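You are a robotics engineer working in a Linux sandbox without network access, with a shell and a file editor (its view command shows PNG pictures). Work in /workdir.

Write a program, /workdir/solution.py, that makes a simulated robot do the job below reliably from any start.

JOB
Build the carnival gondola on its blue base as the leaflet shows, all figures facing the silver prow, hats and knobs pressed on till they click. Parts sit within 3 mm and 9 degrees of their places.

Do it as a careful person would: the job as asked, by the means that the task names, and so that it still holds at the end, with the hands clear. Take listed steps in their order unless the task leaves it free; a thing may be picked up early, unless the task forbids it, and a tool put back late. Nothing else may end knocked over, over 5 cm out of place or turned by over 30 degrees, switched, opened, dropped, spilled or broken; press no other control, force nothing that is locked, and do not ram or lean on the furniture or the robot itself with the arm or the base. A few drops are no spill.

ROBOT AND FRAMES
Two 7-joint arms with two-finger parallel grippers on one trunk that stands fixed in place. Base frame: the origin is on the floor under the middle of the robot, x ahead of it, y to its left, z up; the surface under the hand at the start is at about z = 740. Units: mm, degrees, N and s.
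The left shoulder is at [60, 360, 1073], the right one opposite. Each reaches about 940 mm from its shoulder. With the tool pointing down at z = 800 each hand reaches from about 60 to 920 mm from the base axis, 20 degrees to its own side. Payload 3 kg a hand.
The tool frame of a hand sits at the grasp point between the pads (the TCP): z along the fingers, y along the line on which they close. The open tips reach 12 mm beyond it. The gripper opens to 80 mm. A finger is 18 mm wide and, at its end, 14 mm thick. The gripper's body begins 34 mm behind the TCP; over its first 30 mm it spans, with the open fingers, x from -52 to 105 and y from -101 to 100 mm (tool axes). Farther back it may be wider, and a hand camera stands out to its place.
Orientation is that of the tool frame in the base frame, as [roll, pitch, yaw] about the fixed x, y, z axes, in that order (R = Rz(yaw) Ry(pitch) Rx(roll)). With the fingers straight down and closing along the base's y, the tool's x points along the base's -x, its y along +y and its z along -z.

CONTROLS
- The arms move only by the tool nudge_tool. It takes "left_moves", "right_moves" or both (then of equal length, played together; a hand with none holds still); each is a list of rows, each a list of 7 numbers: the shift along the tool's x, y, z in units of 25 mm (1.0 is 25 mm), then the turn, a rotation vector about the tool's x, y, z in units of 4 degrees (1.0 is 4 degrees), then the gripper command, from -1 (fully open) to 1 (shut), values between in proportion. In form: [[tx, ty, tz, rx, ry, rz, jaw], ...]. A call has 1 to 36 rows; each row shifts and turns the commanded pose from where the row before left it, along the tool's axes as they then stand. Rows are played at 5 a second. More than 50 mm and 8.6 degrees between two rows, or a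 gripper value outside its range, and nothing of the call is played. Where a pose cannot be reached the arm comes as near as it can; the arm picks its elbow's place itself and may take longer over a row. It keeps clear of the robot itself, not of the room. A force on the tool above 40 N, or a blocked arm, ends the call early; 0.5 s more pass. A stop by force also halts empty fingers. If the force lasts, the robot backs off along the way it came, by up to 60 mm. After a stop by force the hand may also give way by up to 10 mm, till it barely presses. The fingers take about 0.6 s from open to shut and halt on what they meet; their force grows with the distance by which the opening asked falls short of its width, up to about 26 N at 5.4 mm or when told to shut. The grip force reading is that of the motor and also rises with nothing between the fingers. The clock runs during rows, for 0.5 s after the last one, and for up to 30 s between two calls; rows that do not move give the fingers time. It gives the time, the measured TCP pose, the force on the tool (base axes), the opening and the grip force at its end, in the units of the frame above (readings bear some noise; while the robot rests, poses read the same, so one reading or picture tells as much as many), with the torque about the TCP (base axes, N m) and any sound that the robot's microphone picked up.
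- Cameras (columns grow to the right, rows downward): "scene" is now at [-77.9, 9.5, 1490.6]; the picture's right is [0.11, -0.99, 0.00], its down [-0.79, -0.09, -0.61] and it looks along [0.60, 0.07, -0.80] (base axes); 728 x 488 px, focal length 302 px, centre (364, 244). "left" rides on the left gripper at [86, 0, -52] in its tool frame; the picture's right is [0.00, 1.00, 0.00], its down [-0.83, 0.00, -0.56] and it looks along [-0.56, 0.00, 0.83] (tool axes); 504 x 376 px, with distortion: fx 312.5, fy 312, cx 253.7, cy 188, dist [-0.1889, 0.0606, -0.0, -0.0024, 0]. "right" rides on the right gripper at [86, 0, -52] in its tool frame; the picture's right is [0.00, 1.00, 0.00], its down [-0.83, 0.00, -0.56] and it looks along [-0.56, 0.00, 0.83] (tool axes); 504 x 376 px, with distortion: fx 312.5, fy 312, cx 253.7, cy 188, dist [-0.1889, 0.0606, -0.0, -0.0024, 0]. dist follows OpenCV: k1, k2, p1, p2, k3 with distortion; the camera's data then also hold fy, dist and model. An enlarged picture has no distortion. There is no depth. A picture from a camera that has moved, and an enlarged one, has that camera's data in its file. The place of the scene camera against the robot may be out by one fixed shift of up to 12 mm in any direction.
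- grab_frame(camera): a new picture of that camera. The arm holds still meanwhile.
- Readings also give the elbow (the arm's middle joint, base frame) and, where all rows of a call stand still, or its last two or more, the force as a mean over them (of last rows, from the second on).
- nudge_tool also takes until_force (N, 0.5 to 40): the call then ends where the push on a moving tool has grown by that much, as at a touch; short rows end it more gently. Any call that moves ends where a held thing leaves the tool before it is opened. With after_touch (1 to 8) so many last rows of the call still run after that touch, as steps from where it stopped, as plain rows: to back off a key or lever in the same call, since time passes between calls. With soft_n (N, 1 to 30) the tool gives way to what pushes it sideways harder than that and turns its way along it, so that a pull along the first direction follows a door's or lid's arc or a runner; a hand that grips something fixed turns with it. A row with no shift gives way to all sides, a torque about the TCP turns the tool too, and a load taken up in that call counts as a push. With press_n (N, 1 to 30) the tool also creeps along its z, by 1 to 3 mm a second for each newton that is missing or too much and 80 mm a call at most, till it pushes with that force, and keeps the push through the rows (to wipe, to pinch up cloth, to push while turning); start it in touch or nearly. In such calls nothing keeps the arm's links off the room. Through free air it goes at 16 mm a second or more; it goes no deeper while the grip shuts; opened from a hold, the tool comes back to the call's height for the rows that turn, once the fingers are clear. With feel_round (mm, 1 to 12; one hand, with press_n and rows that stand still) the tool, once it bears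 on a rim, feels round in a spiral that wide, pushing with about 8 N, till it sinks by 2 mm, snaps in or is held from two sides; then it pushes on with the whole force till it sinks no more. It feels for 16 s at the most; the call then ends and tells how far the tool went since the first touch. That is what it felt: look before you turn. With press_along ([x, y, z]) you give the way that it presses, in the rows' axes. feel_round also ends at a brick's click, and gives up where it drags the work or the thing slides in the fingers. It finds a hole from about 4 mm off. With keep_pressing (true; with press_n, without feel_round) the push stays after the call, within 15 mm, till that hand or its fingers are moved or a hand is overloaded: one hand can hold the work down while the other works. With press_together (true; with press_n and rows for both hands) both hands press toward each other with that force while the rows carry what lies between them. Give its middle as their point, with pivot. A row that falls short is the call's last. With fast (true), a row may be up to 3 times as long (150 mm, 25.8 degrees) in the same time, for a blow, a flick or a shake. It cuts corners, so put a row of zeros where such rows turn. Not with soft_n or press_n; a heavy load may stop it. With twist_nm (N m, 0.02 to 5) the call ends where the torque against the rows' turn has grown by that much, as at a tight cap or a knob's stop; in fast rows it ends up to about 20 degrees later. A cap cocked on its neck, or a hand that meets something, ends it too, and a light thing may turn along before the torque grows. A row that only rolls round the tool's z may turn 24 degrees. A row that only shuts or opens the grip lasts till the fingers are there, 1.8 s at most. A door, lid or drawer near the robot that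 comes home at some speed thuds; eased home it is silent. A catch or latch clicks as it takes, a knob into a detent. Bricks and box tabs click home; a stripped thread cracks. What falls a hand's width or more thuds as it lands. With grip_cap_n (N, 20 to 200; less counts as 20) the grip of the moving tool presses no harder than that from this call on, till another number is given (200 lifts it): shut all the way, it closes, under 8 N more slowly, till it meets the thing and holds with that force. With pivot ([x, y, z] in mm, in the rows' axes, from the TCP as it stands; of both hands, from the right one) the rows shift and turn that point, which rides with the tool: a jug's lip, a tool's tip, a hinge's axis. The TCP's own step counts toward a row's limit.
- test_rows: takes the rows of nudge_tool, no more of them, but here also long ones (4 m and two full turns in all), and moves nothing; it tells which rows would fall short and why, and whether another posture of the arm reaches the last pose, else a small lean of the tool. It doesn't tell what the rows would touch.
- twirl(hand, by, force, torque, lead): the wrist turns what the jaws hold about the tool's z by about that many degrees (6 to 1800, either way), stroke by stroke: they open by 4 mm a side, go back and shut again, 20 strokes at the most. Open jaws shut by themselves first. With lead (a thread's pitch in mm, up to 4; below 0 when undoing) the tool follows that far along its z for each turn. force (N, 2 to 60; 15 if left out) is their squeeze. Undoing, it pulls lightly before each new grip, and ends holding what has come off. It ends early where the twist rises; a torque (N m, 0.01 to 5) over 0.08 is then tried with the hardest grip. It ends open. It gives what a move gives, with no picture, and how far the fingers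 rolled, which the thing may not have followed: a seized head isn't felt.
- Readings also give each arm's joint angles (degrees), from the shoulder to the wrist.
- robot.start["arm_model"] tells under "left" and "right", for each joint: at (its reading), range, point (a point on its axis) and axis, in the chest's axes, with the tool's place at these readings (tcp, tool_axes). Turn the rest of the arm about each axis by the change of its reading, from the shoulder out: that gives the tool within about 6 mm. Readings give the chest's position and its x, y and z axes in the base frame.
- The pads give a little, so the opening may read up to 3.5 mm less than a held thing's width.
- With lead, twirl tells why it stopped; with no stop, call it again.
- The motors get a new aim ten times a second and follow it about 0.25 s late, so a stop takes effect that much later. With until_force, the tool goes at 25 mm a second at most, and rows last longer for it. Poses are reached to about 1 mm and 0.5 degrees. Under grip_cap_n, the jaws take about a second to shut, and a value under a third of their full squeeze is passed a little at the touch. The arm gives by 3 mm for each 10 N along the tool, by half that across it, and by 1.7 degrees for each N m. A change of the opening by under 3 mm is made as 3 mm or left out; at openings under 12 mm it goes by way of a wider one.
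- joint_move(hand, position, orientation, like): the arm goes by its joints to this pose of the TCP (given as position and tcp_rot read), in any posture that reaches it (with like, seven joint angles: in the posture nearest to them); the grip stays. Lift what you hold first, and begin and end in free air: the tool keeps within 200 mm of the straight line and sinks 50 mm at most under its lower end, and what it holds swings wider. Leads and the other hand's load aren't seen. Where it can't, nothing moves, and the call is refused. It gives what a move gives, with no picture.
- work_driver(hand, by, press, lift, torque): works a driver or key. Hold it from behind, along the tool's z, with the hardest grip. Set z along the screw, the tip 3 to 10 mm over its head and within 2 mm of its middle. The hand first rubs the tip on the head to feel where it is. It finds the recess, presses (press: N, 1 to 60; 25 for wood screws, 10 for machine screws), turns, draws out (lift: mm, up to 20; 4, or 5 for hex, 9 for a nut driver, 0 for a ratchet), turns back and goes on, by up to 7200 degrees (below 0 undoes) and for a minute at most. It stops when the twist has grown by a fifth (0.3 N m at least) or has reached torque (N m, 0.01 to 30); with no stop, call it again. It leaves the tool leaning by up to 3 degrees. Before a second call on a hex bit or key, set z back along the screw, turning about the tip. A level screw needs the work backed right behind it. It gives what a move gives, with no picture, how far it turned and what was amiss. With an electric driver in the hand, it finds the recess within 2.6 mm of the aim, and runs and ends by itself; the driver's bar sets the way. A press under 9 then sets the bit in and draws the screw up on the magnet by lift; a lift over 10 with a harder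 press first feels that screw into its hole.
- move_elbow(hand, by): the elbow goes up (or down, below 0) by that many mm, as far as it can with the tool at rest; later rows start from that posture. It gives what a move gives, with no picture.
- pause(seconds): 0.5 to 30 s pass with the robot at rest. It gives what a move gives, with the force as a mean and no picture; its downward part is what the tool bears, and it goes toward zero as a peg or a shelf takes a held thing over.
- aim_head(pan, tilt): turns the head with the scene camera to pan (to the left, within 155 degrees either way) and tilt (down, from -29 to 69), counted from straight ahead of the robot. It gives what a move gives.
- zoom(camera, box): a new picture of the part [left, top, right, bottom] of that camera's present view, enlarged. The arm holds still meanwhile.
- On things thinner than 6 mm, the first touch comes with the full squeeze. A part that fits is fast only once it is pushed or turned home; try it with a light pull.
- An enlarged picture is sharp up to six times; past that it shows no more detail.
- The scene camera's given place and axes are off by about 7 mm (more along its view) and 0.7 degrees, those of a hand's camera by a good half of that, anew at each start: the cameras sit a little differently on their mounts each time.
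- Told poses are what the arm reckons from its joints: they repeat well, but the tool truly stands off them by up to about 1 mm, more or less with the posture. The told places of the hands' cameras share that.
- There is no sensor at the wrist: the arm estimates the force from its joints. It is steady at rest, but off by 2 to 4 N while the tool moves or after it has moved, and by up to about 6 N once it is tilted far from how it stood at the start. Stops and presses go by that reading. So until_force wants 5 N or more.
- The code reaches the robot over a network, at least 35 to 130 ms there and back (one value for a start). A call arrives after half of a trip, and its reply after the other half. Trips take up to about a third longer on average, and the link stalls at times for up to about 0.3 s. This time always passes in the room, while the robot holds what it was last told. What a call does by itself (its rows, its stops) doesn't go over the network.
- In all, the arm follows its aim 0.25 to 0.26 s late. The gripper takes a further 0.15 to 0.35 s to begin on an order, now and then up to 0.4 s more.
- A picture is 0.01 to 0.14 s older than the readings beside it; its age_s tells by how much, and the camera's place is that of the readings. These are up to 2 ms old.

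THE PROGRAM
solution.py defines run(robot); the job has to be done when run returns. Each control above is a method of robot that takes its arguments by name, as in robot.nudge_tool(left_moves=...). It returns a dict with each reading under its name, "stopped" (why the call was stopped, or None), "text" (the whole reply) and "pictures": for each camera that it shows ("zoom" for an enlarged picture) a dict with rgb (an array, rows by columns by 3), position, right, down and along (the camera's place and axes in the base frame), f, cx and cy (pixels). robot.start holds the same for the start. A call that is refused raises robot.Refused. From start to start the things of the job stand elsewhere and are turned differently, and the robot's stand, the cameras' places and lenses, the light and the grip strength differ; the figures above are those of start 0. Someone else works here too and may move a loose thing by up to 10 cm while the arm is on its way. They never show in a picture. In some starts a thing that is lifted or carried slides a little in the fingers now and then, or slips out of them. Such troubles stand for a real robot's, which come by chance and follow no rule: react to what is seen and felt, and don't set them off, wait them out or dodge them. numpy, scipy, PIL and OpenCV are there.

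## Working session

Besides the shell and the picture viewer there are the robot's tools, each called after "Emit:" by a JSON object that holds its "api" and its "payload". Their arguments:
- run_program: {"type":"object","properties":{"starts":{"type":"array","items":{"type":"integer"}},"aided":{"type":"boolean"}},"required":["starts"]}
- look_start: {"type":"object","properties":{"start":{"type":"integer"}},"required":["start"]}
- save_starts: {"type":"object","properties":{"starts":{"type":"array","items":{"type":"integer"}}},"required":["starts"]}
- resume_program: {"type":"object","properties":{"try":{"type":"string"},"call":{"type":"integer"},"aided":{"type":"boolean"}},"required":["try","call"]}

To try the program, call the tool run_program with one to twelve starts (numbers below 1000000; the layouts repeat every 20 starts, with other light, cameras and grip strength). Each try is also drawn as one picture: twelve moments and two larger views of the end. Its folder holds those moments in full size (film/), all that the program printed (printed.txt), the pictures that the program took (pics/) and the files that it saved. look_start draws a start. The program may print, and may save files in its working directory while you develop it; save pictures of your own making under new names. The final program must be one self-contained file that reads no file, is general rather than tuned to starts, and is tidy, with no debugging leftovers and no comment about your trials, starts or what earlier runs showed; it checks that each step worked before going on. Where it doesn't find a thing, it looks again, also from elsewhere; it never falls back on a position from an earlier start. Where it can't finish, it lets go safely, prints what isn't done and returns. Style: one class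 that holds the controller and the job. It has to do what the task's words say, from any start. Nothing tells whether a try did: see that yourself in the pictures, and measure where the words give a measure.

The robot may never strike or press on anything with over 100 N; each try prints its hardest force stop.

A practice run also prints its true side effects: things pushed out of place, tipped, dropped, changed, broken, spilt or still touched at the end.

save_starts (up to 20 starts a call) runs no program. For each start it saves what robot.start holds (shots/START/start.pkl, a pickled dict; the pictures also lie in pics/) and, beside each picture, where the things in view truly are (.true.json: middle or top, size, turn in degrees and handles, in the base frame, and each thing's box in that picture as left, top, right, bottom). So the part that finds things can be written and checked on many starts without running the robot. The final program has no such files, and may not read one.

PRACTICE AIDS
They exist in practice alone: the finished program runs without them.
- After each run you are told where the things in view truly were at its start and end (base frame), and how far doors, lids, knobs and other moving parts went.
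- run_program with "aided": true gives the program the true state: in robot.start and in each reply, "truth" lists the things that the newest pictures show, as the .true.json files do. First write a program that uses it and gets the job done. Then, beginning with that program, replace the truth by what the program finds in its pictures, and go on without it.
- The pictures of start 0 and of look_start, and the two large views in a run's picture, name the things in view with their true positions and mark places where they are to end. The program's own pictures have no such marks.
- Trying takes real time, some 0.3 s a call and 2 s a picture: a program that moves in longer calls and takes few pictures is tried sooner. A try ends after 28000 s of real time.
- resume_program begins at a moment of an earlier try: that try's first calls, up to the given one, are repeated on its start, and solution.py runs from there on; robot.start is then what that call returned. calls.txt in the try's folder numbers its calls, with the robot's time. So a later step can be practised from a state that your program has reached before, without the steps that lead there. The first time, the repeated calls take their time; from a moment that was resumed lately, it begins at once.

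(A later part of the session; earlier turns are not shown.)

View /tmp/m.png

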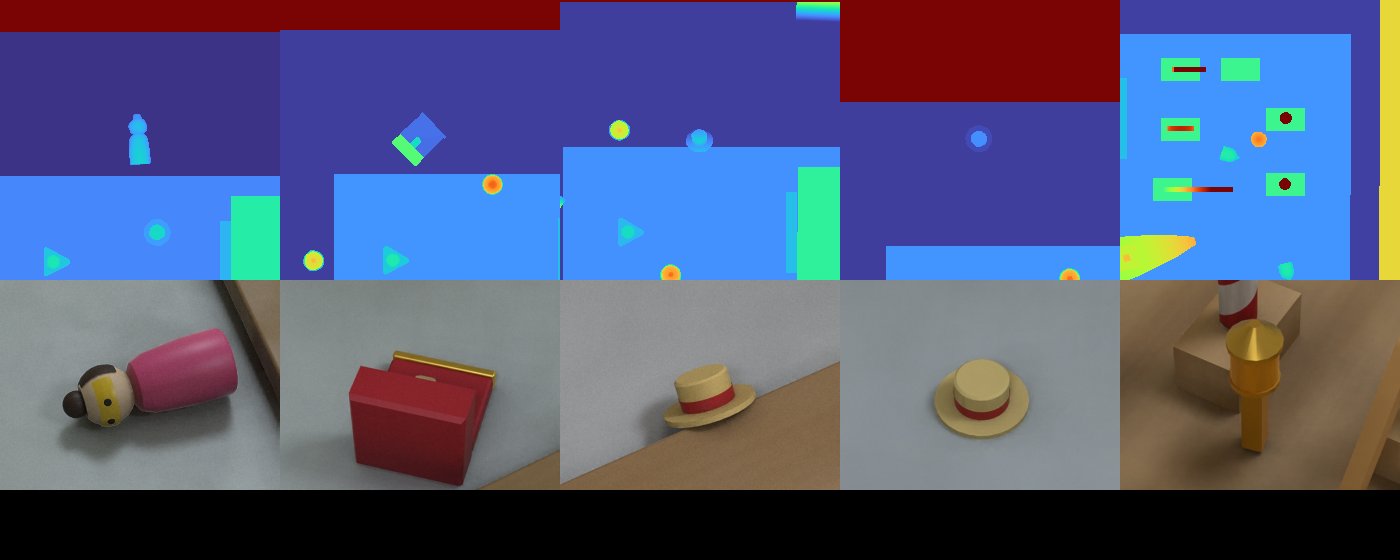

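Emit:
{"api": "run_program", "payload": {"starts": [2,7], "aided": true}}

```text
start 2: the program ran to its end; ended at 42 s after 48 calls; force stops 0; side effects: none; picture: runs/013_start2/film.png
truly, at the start (base frame, mm): gondola hull middle [396.0, -20.0, 773.0], turned -90.0 degrees; red seat middle [417.0, 293.0, 772.0], turned -96.0 degrees; pink lady figure middle [435.0, 333.0, 776.0], turned 91.0 degrees; purple gentleman figure middle [328.0, 161.0, 776.0], turned 84.0 degrees; striped gondolier figure middle [339.0, 77.0, 776.0], turned -129.0 degrees; silver prow comb middle [583.0, -270.0, 793.0], turned -90.0 degrees; gold stern curl middle [523.0, -261.0, 783.0], turned -90.0 degrees; wooden oar middle [463.0, -280.0, 797.0], turned -90.0 degrees; little lantern middle [615.0, -318.0, 775.0], turned -77.0 degrees; red striped pole middle [533.0, -365.0, 810.0], turned -90.0 degrees; blue striped pole middle [468.0, -365.0, 810.0], turned -90.0 degrees; straw hat middle [600.0, 244.0, 756.0], turned 1.0 degrees; black hat middle [533.0, 329.0, 757.0], turned -90.0 degrees; gold knob middle [399.0, -363.0, 758.0], turned 32.0 degrees; gold knob middle [429.0, -255.0, 758.0], turned -157.0 degrees; canal base middle [533.0, -20.0, 763.0], turned -90.0 degrees
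truly, at the end (base frame, mm): gondola hull middle [396.0, -20.0, 773.0], turned -90.0 degrees; red seat middle [417.0, 293.0, 772.0], turned -96.0 degrees; pink lady figure middle [435.0, 333.0, 776.0], turned 91.0 degrees; purple gentleman figure middle [328.0, 161.0, 776.0], turned 84.0 degrees; striped gondolier figure middle [339.0, 77.0, 776.0], turned -129.0 degrees; silver prow comb middle [583.0, -270.0, 793.0], turned -90.0 degrees; gold stern curl middle [523.0, -261.0, 783.0], turned -90.0 degrees; wooden oar middle [463.0, -280.0, 797.0], turned -90.0 degrees; little lantern middle [615.0, -318.0, 775.0], turned -77.0 degrees; red striped pole middle [533.0, -365.0, 810.0], turned -90.0 degrees; blue striped pole middle [468.0, -365.0, 810.0], turned -90.0 degrees; straw hat middle [600.0, 244.0, 756.0], turned 1.0 degrees; black hat middle [533.0, 329.0, 757.0], turned -90.0 degrees; gold knob middle [399.0, -363.0, 758.0], turned 32.0 degrees; gold knob middle [429.0, -255.0, 758.0], turned -157.0 degrees; folded teal t-shirt middle [613.0, -555.0, 771.0], turned -89.0 degrees

start 7: the program ran to its end; ended at 44 s after 47 calls; force stops 0; side effects: none; picture: runs/013_start7/film.png
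truly, at the start (base frame, mm): gondola hull middle [396.0, -20.0, 773.0], turned -90.0 degrees; red seat middle [338.0, 163.0, 772.0], turned -88.0 degrees; pink lady figure middle [408.0, 336.0, 776.0], turned -9.0 degrees; purple gentleman figure middle [509.0, 226.0, 776.0], turned -122.0 degrees; striped gondolier figure middle [534.0, 294.0, 776.0], turned -179.0 degrees; silver prow comb middle [583.0, -269.0, 793.0], turned -90.0 degrees; gold stern curl middle [523.0, -260.0, 783.0], turned -90.0 degrees; wooden oar middle [463.0, -279.0, 797.0], turned -90.0 degrees; little lantern middle [655.0, -231.0, 764.0], turned -178.0 degrees; red striped pole middle [533.0, -365.0, 810.0], turned -90.0 degrees; blue striped pole middle [468.0, -365.0, 810.0], turned -90.0 degrees; straw hat middle [407.0, 259.0, 756.0], turned 175.0 degrees; black hat middle [533.0, 329.0, 757.0], turned -90.0 degrees; gold knob middle [427.0, -267.0, 758.0], turned -88.0 degrees; gold knob middle [546.0, -277.0, 758.0], turned 121.0 degrees; canal base middle [533.0, -20.0, 763.0], turned -90.0 degrees
truly, at the end (base frame, mm): gondola hull middle [396.0, -20.0, 773.0], turned -90.0 degrees; red seat middle [338.0, 163.0, 772.0], turned -88.0 degrees; pink lady figure middle [408.0, 336.0, 776.0], turned -9.0 degrees; purple gentleman figure middle [509.0, 226.0, 776.0], turned -122.0 degrees; striped gondolier figure middle [534.0, 294.0, 776.0], turned -179.0 degrees; silver prow comb middle [583.0, -269.0, 793.0], turned -90.0 degrees; gold stern curl middle [523.0, -260.0, 783.0], turned -90.0 degrees; wooden oar middle [463.0, -279.0, 797.0], turned -90.0 degrees; little lantern middle [655.0, -231.0, 764.0], turned -178.0 degrees; red striped pole middle [533.0,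 -365.0, 810.0], turned -90.0 degrees; blue striped pole middle [468.0, -365.0, 810.0], turned -90.0 degrees; straw hat middle [407.0, 259.0, 756.0], turned 175.0 degrees; black hat middle [533.0, 329.0, 757.0], turned -90.0 degrees; gold knob middle [427.0, -267.0, 758.0], turned -88.0 degrees; gold knob middle [546.0, -277.0, 758.0], turned 121.0 degrees; folded teal t-shirt middle [613.0, -554.0, 771.0], turned -89.0 degrees
```

```bash
cd /workdir && cat runs/013_start2/log.txt | tail -40; cat runs/013_start2/printed.txt | tail -20; wc -l src/*.py dev/*.py
```

```text
calib 0.6650236174694573
calib 0.6741903278819728
base [532.84 -19.52 766.43] [np.float64(0.8241122503935685), np.float64(0.7846276510408567)]
scene 0.6421500639937388
Traceback (most recent call last):
  File "solution.py", line 1725, in run
    try: j.build()
         ~~~~~~~^^
  File "solution.py", line 1663, in build
    self.locate(self.parts)
    ~~~~~~~~~~~^^^^^^^^^^^^
  File "solution.py", line 1405, in locate
    self.spot(view, parts)
    ~~~~~~~~~^^^^^^^^^^^^^
  File "solution.py", line 1340, in spot
    known = [body for body in view.scene if body.mesh in (FINGER, PALM)] + self.things(self.base, self.board)
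                                            ^^^^^^^^^^^^^^^^^^^^^^^^^^^
ValueError: operands could not be broadcast together with shapes (40,3) (204,3) 
END not done: ['hull', 'curl', 'comb', 'seat', 'lantern', 'gondolier', 'lady', 'gentleman', 'straw hat', 'black hat', 'oar', 'red pole', 'blue pole', 'first knob', 'second knob'] t 41.2 cpu 3
                                                                                                                                                                                                                                                                                                                                                                                                                                                                                                                                                                                                                                                                                                                                                                                                                                                                                                                                                                                                                                                                                                                                                                                                                                                                                                                                                                                                                                                                                                                                                                                                                                                                                                                                                                                                                                                                                                                                                                                                                                                                                                                                       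                                                                                                                                                                                                                                                                                                                                                                                                                                                                                                                                                                                                                                                                                                                                                                                                                                                                                                                                                                                 
   190 src/1_geom.py
   215 src/2_models.py
   188 src/3_vision.py
   277 src/3b_search.py
   169 src/4_arm.py
   651 src/6_job.py
    87 dev/ba.py
    27 dev/collect.py
    10 dev/ed.py
    28 dev/ev_plan.py
    24 dev/ev_rec.py
    16 dev/ev_sur.py
    59 dev/exp0.py
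    34 dev/exp1.py
    37 dev/fit_hull_finger.py
    93 dev/fit_parts.py
    17 dev/main.py
    21 dev/rec.py
     8 dev/show_rec.py
    68 dev/t.py
  2219 total
```

```bash
cd /workdir && cat src/6_job.py
```

```text
# --------------------------------------------------------------------------------------------- job


class GondolaBuilder:
    def __init__(self, robot):
        self.robot, self.reading = robot, robot.start
        pictures = robot.start["pictures"]
        chest = frame(np.transpose(robot.start["chest axes"]), robot.start["chest position"])
        self.hands = [Record(name=name, arm=make_arm(robot.start["arm_model"][name], chest), lens=pictures[name],
                             mount=MOUNT, jaw=80.0, load=None, hold=None) for name in ("left", "right")]
        for hand, other in zip(self.hands, self.hands[::-1]):
            hand.aim, hand.other = self.tool(hand), other
            hand.bias = shift(*(hand.aim @ MOUNT)[:3, 3] - hand.lens["position"])
        self.head = Record(name="scene", lens=pictures["scene"], camera=told_camera(pictures["scene"]))
        self.table = TABLE
        self.settled = True
        self.parts = kit()
        self.base, self.board, self.leaflet, self.surroundings = (
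            Record(name=name, mesh=mesh(shell, 20), pose=None, done=True)
            for name, shell in (("base", base_shell()), ("board", board_shell()), ("leaflet", leaflet_shell()),
                                ("surroundings", surroundings_shell())))
        named = {thing.name: thing for thing in [self.base, *self.parts]}
        for part in self.parts:
            part.parent = named[part.parent]

    # readings

    def tool(self, hand):
        rotation = Rotation.from_euler("xyz", self.reading[hand.name + "_tcp_rot"], degrees=True)
        return frame(rotation.as_matrix(), self.reading[hand.name + "_position"])

    def joints(self, hand):
        return np.radians(self.reading[hand.name + "_joint angles"])

    def width(self, hand):
        return self.reading[hand.name + "_width"]

    def gripper(self, hand, tool):
        """The bodies of the two fingers and of the palm."""
        shapes = [(FINGER, pose) for pose in finger_poses(self.width(hand))] + [(PALM, np.eye(4))]
        return [Record(name=(hand.name, k), mesh=shape, pose=tool @ pose) for k, (shape, pose) in enumerate(shapes)]

    def things(self, *left_out):
        """All that is known to stand on the table."""
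        names = [thing.name for thing in (*left_out, *(hand.load for hand in self.hands)) if thing]
        return [thing for thing in (self.base, self.board, self.leaflet, *self.parts)
                if thing.pose is not None and thing.name not in names]

    # moves

    def note(self, reading):
        self.reading, self.settled = reading, False
        for hand in self.hands:
            part = hand.load
            if part:
                part.pose = self.tool(hand) @ hand.hold
                if self.width(hand) < 1.5:
                    hand.load = None
                    self.forget(part)
                    raise RuntimeError(f"the {part.name} slipped out of the fingers")

    def forget(self, part):
        if part.pose is not None:
            self.last_seen = middle_of(part)
        part.pose, part.measured, part.done = None, False, False

    def glide(self, hand, *legs, **options):
        """Moves the tool along straight legs, each a goal and the mm for a row. Tells whether it got there."""
        poses = [hand.aim]
        for goal, mm in legs:
            poses += line(poses[-1], goal, mm, min(mm, 6))
        for first in range(0, len(poses) - 1, 36):
            stretch = poses[first:first + 37]
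            rows = [[*(inv(a) @ b)[:3, 3] / 25, *np.degrees(turn_between(a, b)) / 4, 1 - hand.jaw / 40]
                    for a, b in zip(stretch, stretch[1:])]
            self.reading = self.robot.nudge_tool(**{hand.name + "_moves": np.array(rows).tolist()}, **options)
            stopped = self.reading["stopped"]
            hand.aim = self.tool(hand) if stopped else stretch[-1]
            self.note(self.reading)
            if stopped:
                return False
        return True

    def set_jaw(self, hand, width):
        if hand.jaw != min(width, 80.0):
            hand.jaw = min(width, 80.0)
            self.glide(hand, (hand.aim, 1), (hand.aim, 1))

    def route(self, hand, goal):
        """The lowest clear way across to a place over the goal: its poses, their postures and the room for the other arm."""
        arm, start = hand.arm, hand.aim
        heights = relief(self.things() + [self.surroundings] * (self.surroundings.pose is not None), 20, self.table + 52)
        points = np.vstack([PALM_PROBES[::5], finger_probes(self.width(hand))[::8]])
        if hand.load:
            points = np.vstack([points, apply(hand.hold, hand.load.mesh.skin[:500])])
        level = min(start[2, 3], goal[2, 3])
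        while level < self.table + 500:
            ends = np.array([shift(z=max(level - pose[2, 3], 0)) @ pose for pose in (start, goal)])
            (first,), _ = postures(arm, ends[:1], self.joints(hand)[None])
            (last,), (awkward,) = postures(arm, ends[1:], postures(arm, [goal])[0])
            if np.isinf(awkward):
                return None
            length = max(gap(*ends)[0], 90 * np.abs(last - first).max())
            count = 1 + int(length / (120 if hand.load else 320))
            seeds = np.linspace(first, last, count + 1)
            poses = forward(arm, seeds)[0]
            straight = poses.copy()
            straight[:, :3, 3] = np.linspace(*ends[:, :3, 3], count + 1)
            joints, awkward = postures(arm, straight, seeds)
            reached = np.isfinite(awkward)
            poses[reached], seeds[reached] = straight[reached], joints[reached]
            poses[[0, -1]] = ends
            passed = np.vstack([np.linspace(a, b, 3 + int(length / count / 18)) for a, b in zip(seeds, seeds[1:])])
            short = 18 + max(sunk(heights, forward(arm, passed)[0], points).max(), arm_sunk(heights, arm, passed).max())
            if short <= 0:
                room = arm_gaps(arm, passed, hand.other.arm, self.joints(hand.other))
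                return Record(poses=poses, joints=seeds, crowded=room.min() < min(room[0] - 5, 10))
            level += max(short, 10)
        return None

    def travel(self, hand, goal):
        """Takes the hand up as far as needed, across by its joints, and down to the goal."""
        route = self.route(hand, goal)
        if route and route.crowded and not hand.other.load:
            self.park(hand.other)
        if not route:
            raise RuntimeError("no clear way")
        if route.poses[0][2, 3] > hand.aim[2, 3] + 1:
            self.glide(hand, (route.poses[0], 15 if hand.load else 30))
        for pose, joints in zip(route.poses[1:], route.joints[1:]):
            angles = Rotation.from_matrix(pose[:3, :3]).as_euler("xyz", degrees=True)
            self.reading = self.robot.joint_move(hand=hand.name, position=pose[:3, 3].tolist(), orientation=angles.tolist(),
                                                 like=np.degrees(joints).tolist())
            hand.aim = self.tool(hand) if self.reading["stopped"] else pose
            self.note(self.reading)
            if self.reading["stopped"]:
                raise RuntimeError(self.reading["stopped"])
        if hand.aim[2, 3] > goal[2, 3] + 0.1 and not self.glide(hand, (goal, 12)):
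            raise RuntimeError(self.reading["stopped"])

    def park(self, hand):
        rest = shift(360, np.sign(hand.arm.points[0, 1]) * 500, self.table + 340) @ DOWN
        if gap(hand.aim, rest)[0] > 5:
            self.travel(hand, rest)

    # pictures

    def camera(self, eye):
        return eye.camera if eye is self.head else self.tool(eye) @ eye.mount

    def lens_pixels(self, eye, points):
        """Where points are in the plain picture of a camera."""
        local = apply(inv(self.camera(eye)), points)
        flat = np.clip(local[:, :2] / np.maximum(local[:, 2:], 1), -1.3, 1.3)
        k1, k2 = eye.lens.get("dist", (0, 0))[:2]
        square = (flat ** 2).sum(1, keepdims=True)
        return flat * (1 + k1 * square + k2 * square ** 2) * eye.lens["f"] + [eye.lens["cx"], eye.lens["cy"]]

    def picture(self, eye, points, enlarged=1.0):
        """A view of the points by the head or a hand, joined from several pictures if one is not enlarged enough."""
        if not self.settled:
            self.note(self.robot.pause(seconds=0.6))
            self.settled = True
        size = np.array(eye.lens["rgb"].shape[1::-1])
        pixels = self.lens_pixels(eye, points).clip(0, size)
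        low, high = pixels.min(0), pixels.max(0)
        box = np.ceil(size * np.clip(((high - low + 4) / size).max(), 1 / 6, 1 / enlarged))
        counts = np.where(enlarged > 1, np.maximum(np.ceil((high - low) / (0.9 * box)), 1), 1).astype(int)
        tiles = []
        for cell in np.ndindex(*counts):
            corner = (low + high - box) / 2 + 0.9 * box * (cell - (counts - 1) / 2)
            corner = corner.round().clip(0, size - box)
            reply = self.robot.zoom(camera=eye.name, box=np.r_[corner, corner + box].astype(int).tolist())
            tiles.append(reply["pictures"]["zoom"])
        f = tiles[0]["f"]
        starts = np.array([[-tile["cx"] * f / tile["f"], -tile["cy"] * f / tile["f"]] for tile in tiles])
        whole = np.max([start + size * f / tile["f"] for start, tile in zip(starts, tiles)], 0) - starts.min(0)
        rgb = np.zeros((*whole.round().astype(int)[::-1], 3), np.uint8)
        for start, tile in zip(starts - starts.min(0), tiles):
            factor = f / tile["f"]
            cv2.warpAffine(np.asarray(tile["rgb"], np.uint8), np.c_[factor * np.eye(2), start + (factor - 1) / 2],
                           rgb.shape[1::-1], rgb, borderMode=cv2.BORDER_TRANSPARENT)
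        tools = {hand.name: self.tool(hand) for hand in self.hands}
        if eye is not self.head:
            tools[eye.name] = eye.bias @ told_camera(tiles[0]) @ inv(MOUNT)
        grippers = {hand.name: self.gripper(hand, tools[hand.name]) for hand in self.hands}
        scene = [self.base, self.board, self.leaflet, *self.parts, *grippers["left"], *grippers["right"]]
        camera = eye.camera if eye is self.head else tools[eye.name] @ eye.mount
        return make_view(rgb, camera, f, -starts.min(0) - 0.5, scene, tools=tools, grippers=grippers)

    def viewpoints(self, hand, target, rises, distances):
        """Clear poses from which the hand's camera looks down on the target at these angles, with their costs."""
        sight = hand.mount @ turn(x=-8)
        poses = np.array([shift(*target) @ turn(z=way) @ DOWN @ turn(y=rise - 48) @ shift(*-apply(sight, [0, 0, distance]))
                          for way in range(0, 360, 15) for rise in rises for distance in distances])
        joints, costs = postures(hand.arm, poses)
        heights = relief(self.things() + [self.surroundings], 20, self.table + 52)
        costs[np.maximum(sunk(heights, poses, np.r_[PALM_PROBES[::5], finger_probes(80)[::8]]),
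                         arm_sunk(heights, hand.arm, joints)) > -22] = np.inf
        room = arm_gaps(hand.arm, joints, hand.other.arm, self.joints(hand.other))
        costs += np.where(room < 25, np.inf if hand.other.load else 1.0, 0) + 0.1 * np.abs(joints - self.joints(hand)).max(1)
        return [(cost, pose) for cost, pose in zip(costs, poses) if np.isfinite(cost)]

    def take_stand(self, hands, target, rises, distances, drawback):
        """Takes one of the hands to where its camera has the least drawback, and returns that hand."""
        stands = [(cost + drawback((pose @ hand.mount)[:3, 3]), hand, pose)
                  for hand in hands for cost, pose in self.viewpoints(hand, target, rises, distances)]
        for _, hand, pose in sorted(stands, key=lambda stand: stand[0])[:25]:
            route = self.route(hand, pose)
            if route and not (route.crowded and hand.other.load):
                self.travel(hand, pose)
                return hand
        raise RuntimeError("no place to look from")

    # getting ready

    def calibrate(self, hand):
        """Finds where the camera sits on the hand from pictures of the fingers."""
        def finger_views(width, groups, margin):
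            self.set_jaw(hand, width)
            fingers = self.gripper(hand, self.tool(hand))
            return [self.picture(hand, np.vstack([around(fingers[k], margin) for k in group])) for group in groups]

        def adjust(views, slack, reaches):
            fit(views, [], [(views, slack)], lambda view: view.grippers[hand.name][:2], reaches)
            hand.mount = inv(views[0].tools[hand.name]) @ views[0].camera

        view, = finger_views(30, [(0, 1)], 14)
        shell = sum((placed(pose, finger_shell()) for pose in finger_poses(self.width(hand))), [])
        view.scene, tool, axes = [], view.tools[hand.name], view.camera[:3, :3]
        poses = [shift(*depth * axes[:, 2]) @ tool for depth in range(-18, 19, 3)]
        _, pose = seek([view], Record(name="fingers", mesh=mesh(shell)), poses, grid(0.7, 18, 18, 0) @ axes.T, 1.5)[0]
        view.camera = tool @ inv(pose) @ view.camera
        adjust([view], leeway(3, 0.2), (2, 1.5, 1, 0.6, 0.4))
        views = finger_views(4, [(0, 1)], 1) + finger_views(42, [(0,), (1,)], 1) + finger_views(80, [(0,), (1,)], 1)
        adjust(views, leeway(2, 0.5), (1, 0.7, 0.5, 0.3, 0.2, 0.15, 0.15))
        return np.mean([max(edge_match(view, finger) for finger in view.grippers[hand.name][:2]) for view in views])

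    def find_base(self):
        view = self.picture(self.head, [[x, y, self.table] for x in (250, 1000) for y in (-450, 450)])
        pose = blue_slab(view)
        if pose is None:
            raise RuntimeError("the base is not to be seen")
        both = Record(name="base", mesh=BASE_ON_BOARD)
        sight = unit(pose[:3, 3] - view.camera[:3, 3])
        poses = [shift(*depth * sight) @ pose @ turn(z=way + more)
                 for depth in range(-40, 41, 10) for way in (0, 180) for more in range(-3, 4)]
        guesses = [body_at(both, pose) for _, pose in seek([view], both, poses, grid(3, 24, 24, 0), 0.3)[:3]]
        for guess in guesses:
            fit([view], [(guess, leeway(10, [1, 1, 3]))], reaches=np.geomspace(8, 2, 8))
        view.base = max(guesses, key=lambda guess: edge_match(view, guess)).pose
        self.set_base(view.base)
        return view

    def set_base(self, pose):
        self.base.pose = self.board.pose = self.surroundings.pose = shift(*pose[:3, 3]) @ turn(z=np.degrees(np.arctan2(pose[1, 0], pose[0, 0])))

    def get_ready(self):
        overview = self.find_base()
        views = []
        for hand in self.hands:
            side = np.sign(hand.arm.points[0, 1])
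            self.park(hand.other)
            self.travel(hand, shift(*self.base.pose[:3, 3] + [-20, side * 90, 260]) @ turn(z=-90 * side) @ DOWN @ turn(y=30))
            print("calib", self.calibrate(hand))
            views.append(self.picture(hand, around(self.base, 20)))
        guess = Record(name="base", mesh=BASE_ON_BOARD, pose=self.base.pose)
        self.board.pose = None
< truncated lines 269-371 >
...t_out) + [self.surroundings]
        return {margin: relief(things, margin, self.table) for margin in (2, 4, 7, 12, 20)}

    def access(self, hand, tools, grips, reliefs, inner=None):
        """For tool poses with their grips: (cost, tool pose, opening, grip) where the hand has room there.

        With inner, the reliefs without the part that is to be gripped, the tool may be set higher."""
        joints, awkward = postures(hand.arm, tools)
        awkward[arm_sunk(reliefs[20], hand.arm, joints) > -12] = np.inf
        for k in np.flatnonzero(np.isfinite(awkward)):
            tool, grip, options = tools[k], grips[k], []
            for cramp, spare, margin, palm_margin in ((0, 20, 7, 12), (0.3, 13, 4, 12), (0.8, 26, 2, 7), (1, 8, 2, 4)):
                opening = grip.width + spare
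                rise = max(0, 1.0 + sunk(reliefs[margin], [tool], finger_probes(opening))[0],
                           1.0 + sunk((inner or reliefs)[2], [tool], finger_probes(grip.width + 4))[0],
                           palm_margin / 2 + 2 + sunk(reliefs[palm_margin], [tool], PALM_PROBES)[0])
                if rise <= (grip.slack if inner else 0):
                    cost = awkward[k] + cramp + rise / 10 + (angle(tool[:3, 2], -UP) / 40) ** 2
                    options.append((cost, shift(z=rise) @ tool, opening, grip))
                    break
            yield from options

    def plan(self, part, goals):
        """The best way for one hand to take a part to one of the goals without a change of grip, or None."""
        up = part.pose[2, :3]
        level = np.degrees(np.arctan2(up[1], up[0])) * (abs(up[2]) < 0.996)
        holds = [(part.pose @ shift(*grip.point) @ turn(z=way) @ DOWN @ turn(y=lean) @ shift(z=-2.6), grip)
                 for grip in part.grips for way in grip.ways or level + np.arange(0, 360, 15)
                 for lean in np.arange(-grip.lean, grip.lean + 1, 7.5)]
        holds = [(tool, grip) for tool, grip in holds if handy(tool, 25) and handy(goals[0] @ inv(part.pose) @ tool, 12)]
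        if not holds:
            return None
        outer, inner = self.reliefs(), self.reliefs(part)
        picks = [(cost + grip.cost + 3 * abs(tool[2, 1]), hand, tool, opening, grip)
                 for hand in self.hands for cost, tool, opening, grip in self.access(hand, *zip(*holds), outer, inner)]
        chosen = None
        for cost, hand, tool, opening, grip in sorted(picks, key=lambda pick: pick[0]):
            hold = inv(tool) @ part.pose
            tools = goals @ inv(hold)
            if chosen and cost + (angle(tools[0, :3, 2], -UP) / 40) ** 2 > chosen.cost - 0.15:
                continue
            for more, end, release, _ in self.access(hand, tools, [grip] * len(tools), inner):
                if not chosen or cost + more < chosen.cost:
                    chosen = Record(cost=cost + more, hand=hand, part=part, hold=hold, grip=grip, opening=opening,
                                    release=release, goal=end @ hold)
        return chosen

    def free_places(self, part):
        """Places on the board with room round them, the roomiest first."""
        top = self.base.pose[2, 3] - 16
        heights = relief(self.things(part), 0, self.table)
        room = cv2.distanceTransform(np.uint8(heights < top + 1), cv2.DIST_L2, 3)
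        places = apply(self.base.pose, grid(20, 340, 100, 0) + [0, -90, -16])
        worth = np.minimum(height_at(room, places) - part.mesh.radius, 110) - np.linalg.norm(places - [560, 0, top], axis=1) / 10
        chosen = []
        for place in places[np.argsort(-worth)]:
            if len(chosen) < 2 and all(np.linalg.norm(place - other) > 200 for other in chosen):
                chosen.append(place)
        return chosen

    def plan_regrip(self, part):
        """A way to set a part down from where it can be gripped better: upright if it can be, else turned about."""
        def laid(pose, place):
            turned = frame(pose[:3, :3]) @ shift(*-part.mesh.middle)
            height = -apply(turned, part.mesh.corners)[:, 2].min()
            return np.array([shift(*place + height * UP) @ turn(z=way) @ turned for way in range(0, 360, 30)])

        places, start = self.free_places(part), part.pose
        upright = np.vstack([laid(np.eye(4), place) for place in places])
        stands = part.name not in HOLDERS
        plan = stands and self.plan(part, upright)
        if plan:
            return plan
        options = []
        for pose in np.vstack([laid(start, place) for place in places]):
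            part.pose = pose
            onward = self.plan(part, self.goals(part)) or (stands and self.plan(part, upright))
            part.pose = start
            if onward:
                options.append((onward.cost, pose))
        plans = (self.plan(part, pose[None]) for _, pose in sorted(options, key=lambda option: option[0]))
        return next(filter(None, plans), None)

    # handling

    def goals(self, part):
        return np.array(spins(part, part.parent.pose @ part.seat))

    def lift(self, hand, *legs):
        """Raises the hand to heights above where it is, each with the mm for a row."""
        if not self.glide(hand, *((shift(z=height) @ hand.aim, mm) for height, mm in legs)):
            raise RuntimeError(self.reading["stopped"])

    def pick(self, plan):
        hand, part = plan.hand, plan.part
        grasp = part.pose @ inv(plan.hold)
        height = max(apply(part.pose, part.mesh.corners)[:, 2].max() + 22 - grasp[2, 3], 30)
        self.set_jaw(hand, plan.opening)
        self.travel(hand, shift(z=height) @ grasp)
        view, before = self.picture(hand, around(part, 5)), body_at(part, part.pose)
        fit([view, *part.views], [(part, leeway(2, 2))], [([old], leeway(1, 0.2)) for old in part.views],
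            reaches=np.geomspace(2.5, 0.25, 8))
        print("   pregrasp", round(likeness([view], part, part.pose), 2), middle_of(part) - middle_of(before), offset_from(part, part.pose, before.pose))
        SHOW([view], [part], "pre")
        part.measured = False
        if likeness([view], part, part.pose) < FAINTLY:
            raise RuntimeError(f"the {part.name} is not where it was")
        part.pose = nearest_spin(part, part.pose, before.pose)
        grasp = part.pose @ inv(plan.hold)
        if not self.glide(hand, (shift(z=height - 8) @ grasp, 4), (shift(z=4) @ grasp, 4), (grasp, 1.4), until_force=10):
            if gap(hand.aim, grasp)[0] > 3:
                raise RuntimeError(f"the fingers met something beside the {part.name}")
            self.lift(hand, (1, 1))
        self.set_jaw(hand, 0)
        print("   grip", self.width(hand), pv(inv(grasp) @ self.tool(hand)))
        if not max(plan.grip.width - 5, 1.5) < self.width(hand) < plan.grip.width + 2.5:
            self.set_jaw(hand, plan.opening)
            raise RuntimeError(f"the fingers missed the {part.name}")
        hand.load, hand.hold = part, inv(self.tool(hand)) @ part.pose
        self.lift(hand, (18, 3), (height + 10, 10))

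    def watch(self, hand, part, goal):
        """Takes the other hand to where it sees a held part and its seat from another side. Returns the eyes."""
        mouth = apply(goal, part.depth * UP)
        foot = part.mesh.skin[part.mesh.skin[:, 2] < 30][:30]
        points = np.vstack([apply(shift(z=part.depth + 8) @ goal, foot), apply(part.pose, foot), mouth + circle(6, 2)])
        sight = unit(self.camera(hand)[:3, 3] - mouth)

        def drawback(eye):
            return 4 * self.blocked(eye, points) + 3 * (unit(eye - mouth) @ sight) ** 2

        try:
            self.set_jaw(hand.other, 80)
            return [hand, self.take_stand([hand.other], mouth + 10 * UP, (22, 30, 40), (240, 310), drawback)]
        except (RuntimeError, self.robot.Refused) as trouble:
            print("   no observer", trouble)
            if not hand.load:
                raise
            return [hand]

    def size_up(self, eyes, part, parent, slack):
        """Measures a part and its parent in the same pictures. Returns the part's likeness."""
        hand = eyes[0]
        mouth = apply(parent.pose @ part.seat, np.r_[circle(20, -15), circle(20, part.depth + 5)])
        tips = apply(self.tool(hand), oblong(24, self.width(hand) + 30, 0))
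        points = np.vstack([around(part, 6 + part.mesh.radius / 8), mouth])
        views = [self.picture(eye, points if eye is hand else np.r_[points, tips], 1.0 if eye is hand else 1.8) for eye in eyes]
        tool, stands = views[0].tools[hand.name], [([view], leeway(1.2, 0.15)) for view in views[1:]]

        def fingers(view):
            return views[0].grippers[hand.name][:2]

        if stands:
            fit(views[1:], [], stands, lambda view: fingers(view) + [parent], np.geomspace(3, 0.8, 4))
        density = 1.5 * density_for(part)
        poses = [tool @ turn(y=swing) @ inv(tool) @ part.pose for swing in np.linspace(-3, 3, 13) * slack]
        ranked = seek(views, part, poses, grid(1 / density, slack, 1, slack) @ tool[:3, :3].T, density)
        before = part.pose
        score, pose = best(fitted(views, part, ranked, 2) + fitted(views, part, [(0, part.pose)], 1))
        part.pose = nearest_spin(part, pose, before)
        sway = 3 if part.clicks else [0.25, 0.25, 0.6]
        fit(views, [(part, leeway(2, 3)), (parent, leeway(2, sway))], stands, fingers, np.geomspace(2.5, 0.2, 9))
        if hand.load:
            hand.hold = inv(tool) @ part.pose
        score = likeness(views, part, part.pose)
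        print("   size_up %.2f" % score, np.array([[edge_match(v, b) for v in views] for b in (part, parent)]).ravel(), "moved", pv(inv(before) @ part.pose),
              "rel", pv(inv(nearest_spin(part, parent.pose @ part.seat, part.pose)) @ part.pose))
        SHOW(views, [part, parent] + fingers(0), "%.2f" % score)
        return score

    def insert(self, plan):
        hand, part = plan.hand, plan.part
        parent = body_at(part.parent, part.parent.pose)

        def above(height):
            goal = nearest_spin(part, parent.pose @ part.seat, plan.goal)
            return goal @ shift(z=height) @ inv(hand.hold)

        def proud():
            return (inv(parent.pose @ part.seat) @ part.pose)[2, 3]

        self.travel(hand, above(part.depth + 20))
        eyes = self.watch(hand, part, plan.goal)
        for attempt in range(4):
            if self.size_up(eyes, part, parent, 9) < FAINTLY:
                raise RuntimeError(f"the {part.name} does not sit in the fingers as it should")
            self.glide(hand, (above(part.depth + 14), 3), (above(part.depth + 6), 2), until_force=10)
            self.size_up(eyes, part, parent, 4)
            self.glide(hand, (above(part.depth + 3), 1), (above(-3), 1), until_force=9)
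            print("   in", round(proud(), 2), pv(inv(above(0)) @ self.tool(hand)), self.reading[hand.name + "_wrist_force"])
            if self.press(hand, part, above, proud) if part.clicks else proud() < 0.4 * part.depth:
                break
            self.glide(hand, (above(part.depth + 16), 3))
        else:
            raise RuntimeError(f"the {part.name} does not go in")
        self.release(hand, plan.release)
        score = self.size_up(eyes, part, parent, 4)
        mm, degrees = offset_from(part, part.pose, parent.pose @ part.seat)
        part.done = score > FAINTLY and mm < 0.4 * part.depth and degrees < 6
        print("   DONE" if part.done else "   NOT DONE", part.name, round(mm, 2), round(degrees, 1), "t", self.reading["t"])

    def press(self, hand, part, above, proud):
        if proud() > part.depth - 0.7:
            return False
        for force in (12, 20, 28):
            along = hand.aim[:3, :3].T @ -part.pose[:3, 2]
            self.note(self.robot.nudge_tool(**{hand.name + "_moves": [[0] * 6 + [1]] * 6}, press_n=force, press_along=along.tolist()))
            hand.aim = self.tool(hand)
            print("   press", force, round(proud(), 2), pv(inv(above(0)) @ self.tool(hand)), self.reading[hand.name + "_wrist_force"])
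            if "click" in self.reading["text"]:
                return True
        return proud() < 1

    def release(self, hand, opening):
        hand.load = None
        self.set_jaw(hand, opening)
        self.lift(hand, (10, 2.5), (28, 6))

    def set_down(self, hand, goal, opening):
        tool = goal @ inv(hand.hold)
        self.travel(hand, shift(z=20) @ tool)
        self.glide(hand, (shift(z=6) @ tool, 3), (shift(z=-2) @ tool, 1), until_force=6)
        self.release(hand, opening)

    def add(self, part):
        """Takes a part to its seat, or to where it can be gripped for that."""
        self.locate([part])
        if not part.measured:
            raise RuntimeError(f"the {part.name} is not to be seen")
        direct = self.plan(part, self.goals(part))
        plan = direct or self.plan_regrip(part)
        if not plan:
            part.measured = False
            raise RuntimeError(f"there is no way to grip the {part.name}")
        print("PLAN", part.name, "direct" if direct else "regrip", plan.hand.name, round(plan.cost, 2), plan.opening, plan.release, "tilts",
              [round(angle((pose @ inv(plan.hold))[:3, 2], -UP)) for pose in (part.pose, plan.goal)], "call", self.robot.n)
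        self.pick(plan)
        if direct:
            self.insert(plan)
        else:
            self.set_down(plan.hand, plan.goal, plan.release)

    def let_go(self):
        """Sets down what the hands hold."""
        for hand in self.hands:
            part = hand.load
            if part:
                lowest = apply(part.pose, part.mesh.corners)[:, 2].min()
                self.set_down(hand, shift(*self.free_places(part)[0] - [*middle_of(part)[:2], lowest]) @ part.pose, self.width(hand) + 20)

    def build(self):
        self.get_ready()
        self.last_seen = apply(self.base.pose, [*HOLDERS["lantern"], 0])
        self.locate(self.parts)
        for part in self.parts:
            for _ in range(3):
                if part.parent.done and not part.done:
                    try:
                        self.let_go()
                        self.add(part)
                    except (RuntimeError, self.robot.Refused) as trouble:
                        print("TROUBLE", trouble)
        self.let_go()
        for hand in self.hands:
            self.park(hand)


def handy(tool, roll):
    """Whether a tool points down well enough and closes level to within so many degrees."""
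    return tool[2, 2] < -np.cos(np.radians(68)) and abs(tool[2, 1]) < np.sin(np.radians(roll))


def nearest_spin(part, pose, other):
    """Of the poses in which a part looks the same, the one that is least turned from another."""
    between = pose[:3, :3].T @ other[:3, :3]
    way = np.degrees(np.arctan2(between[1, 0] - between[0, 1], between[0, 0] + between[1, 1]))
    step = 360 / part.symmetry
    return pose @ turn(z=way if part.symmetry == ROUND else step * round(way / step))


BASE_ON_BOARD = mesh(base_shell() + board_shell(), 20)
```

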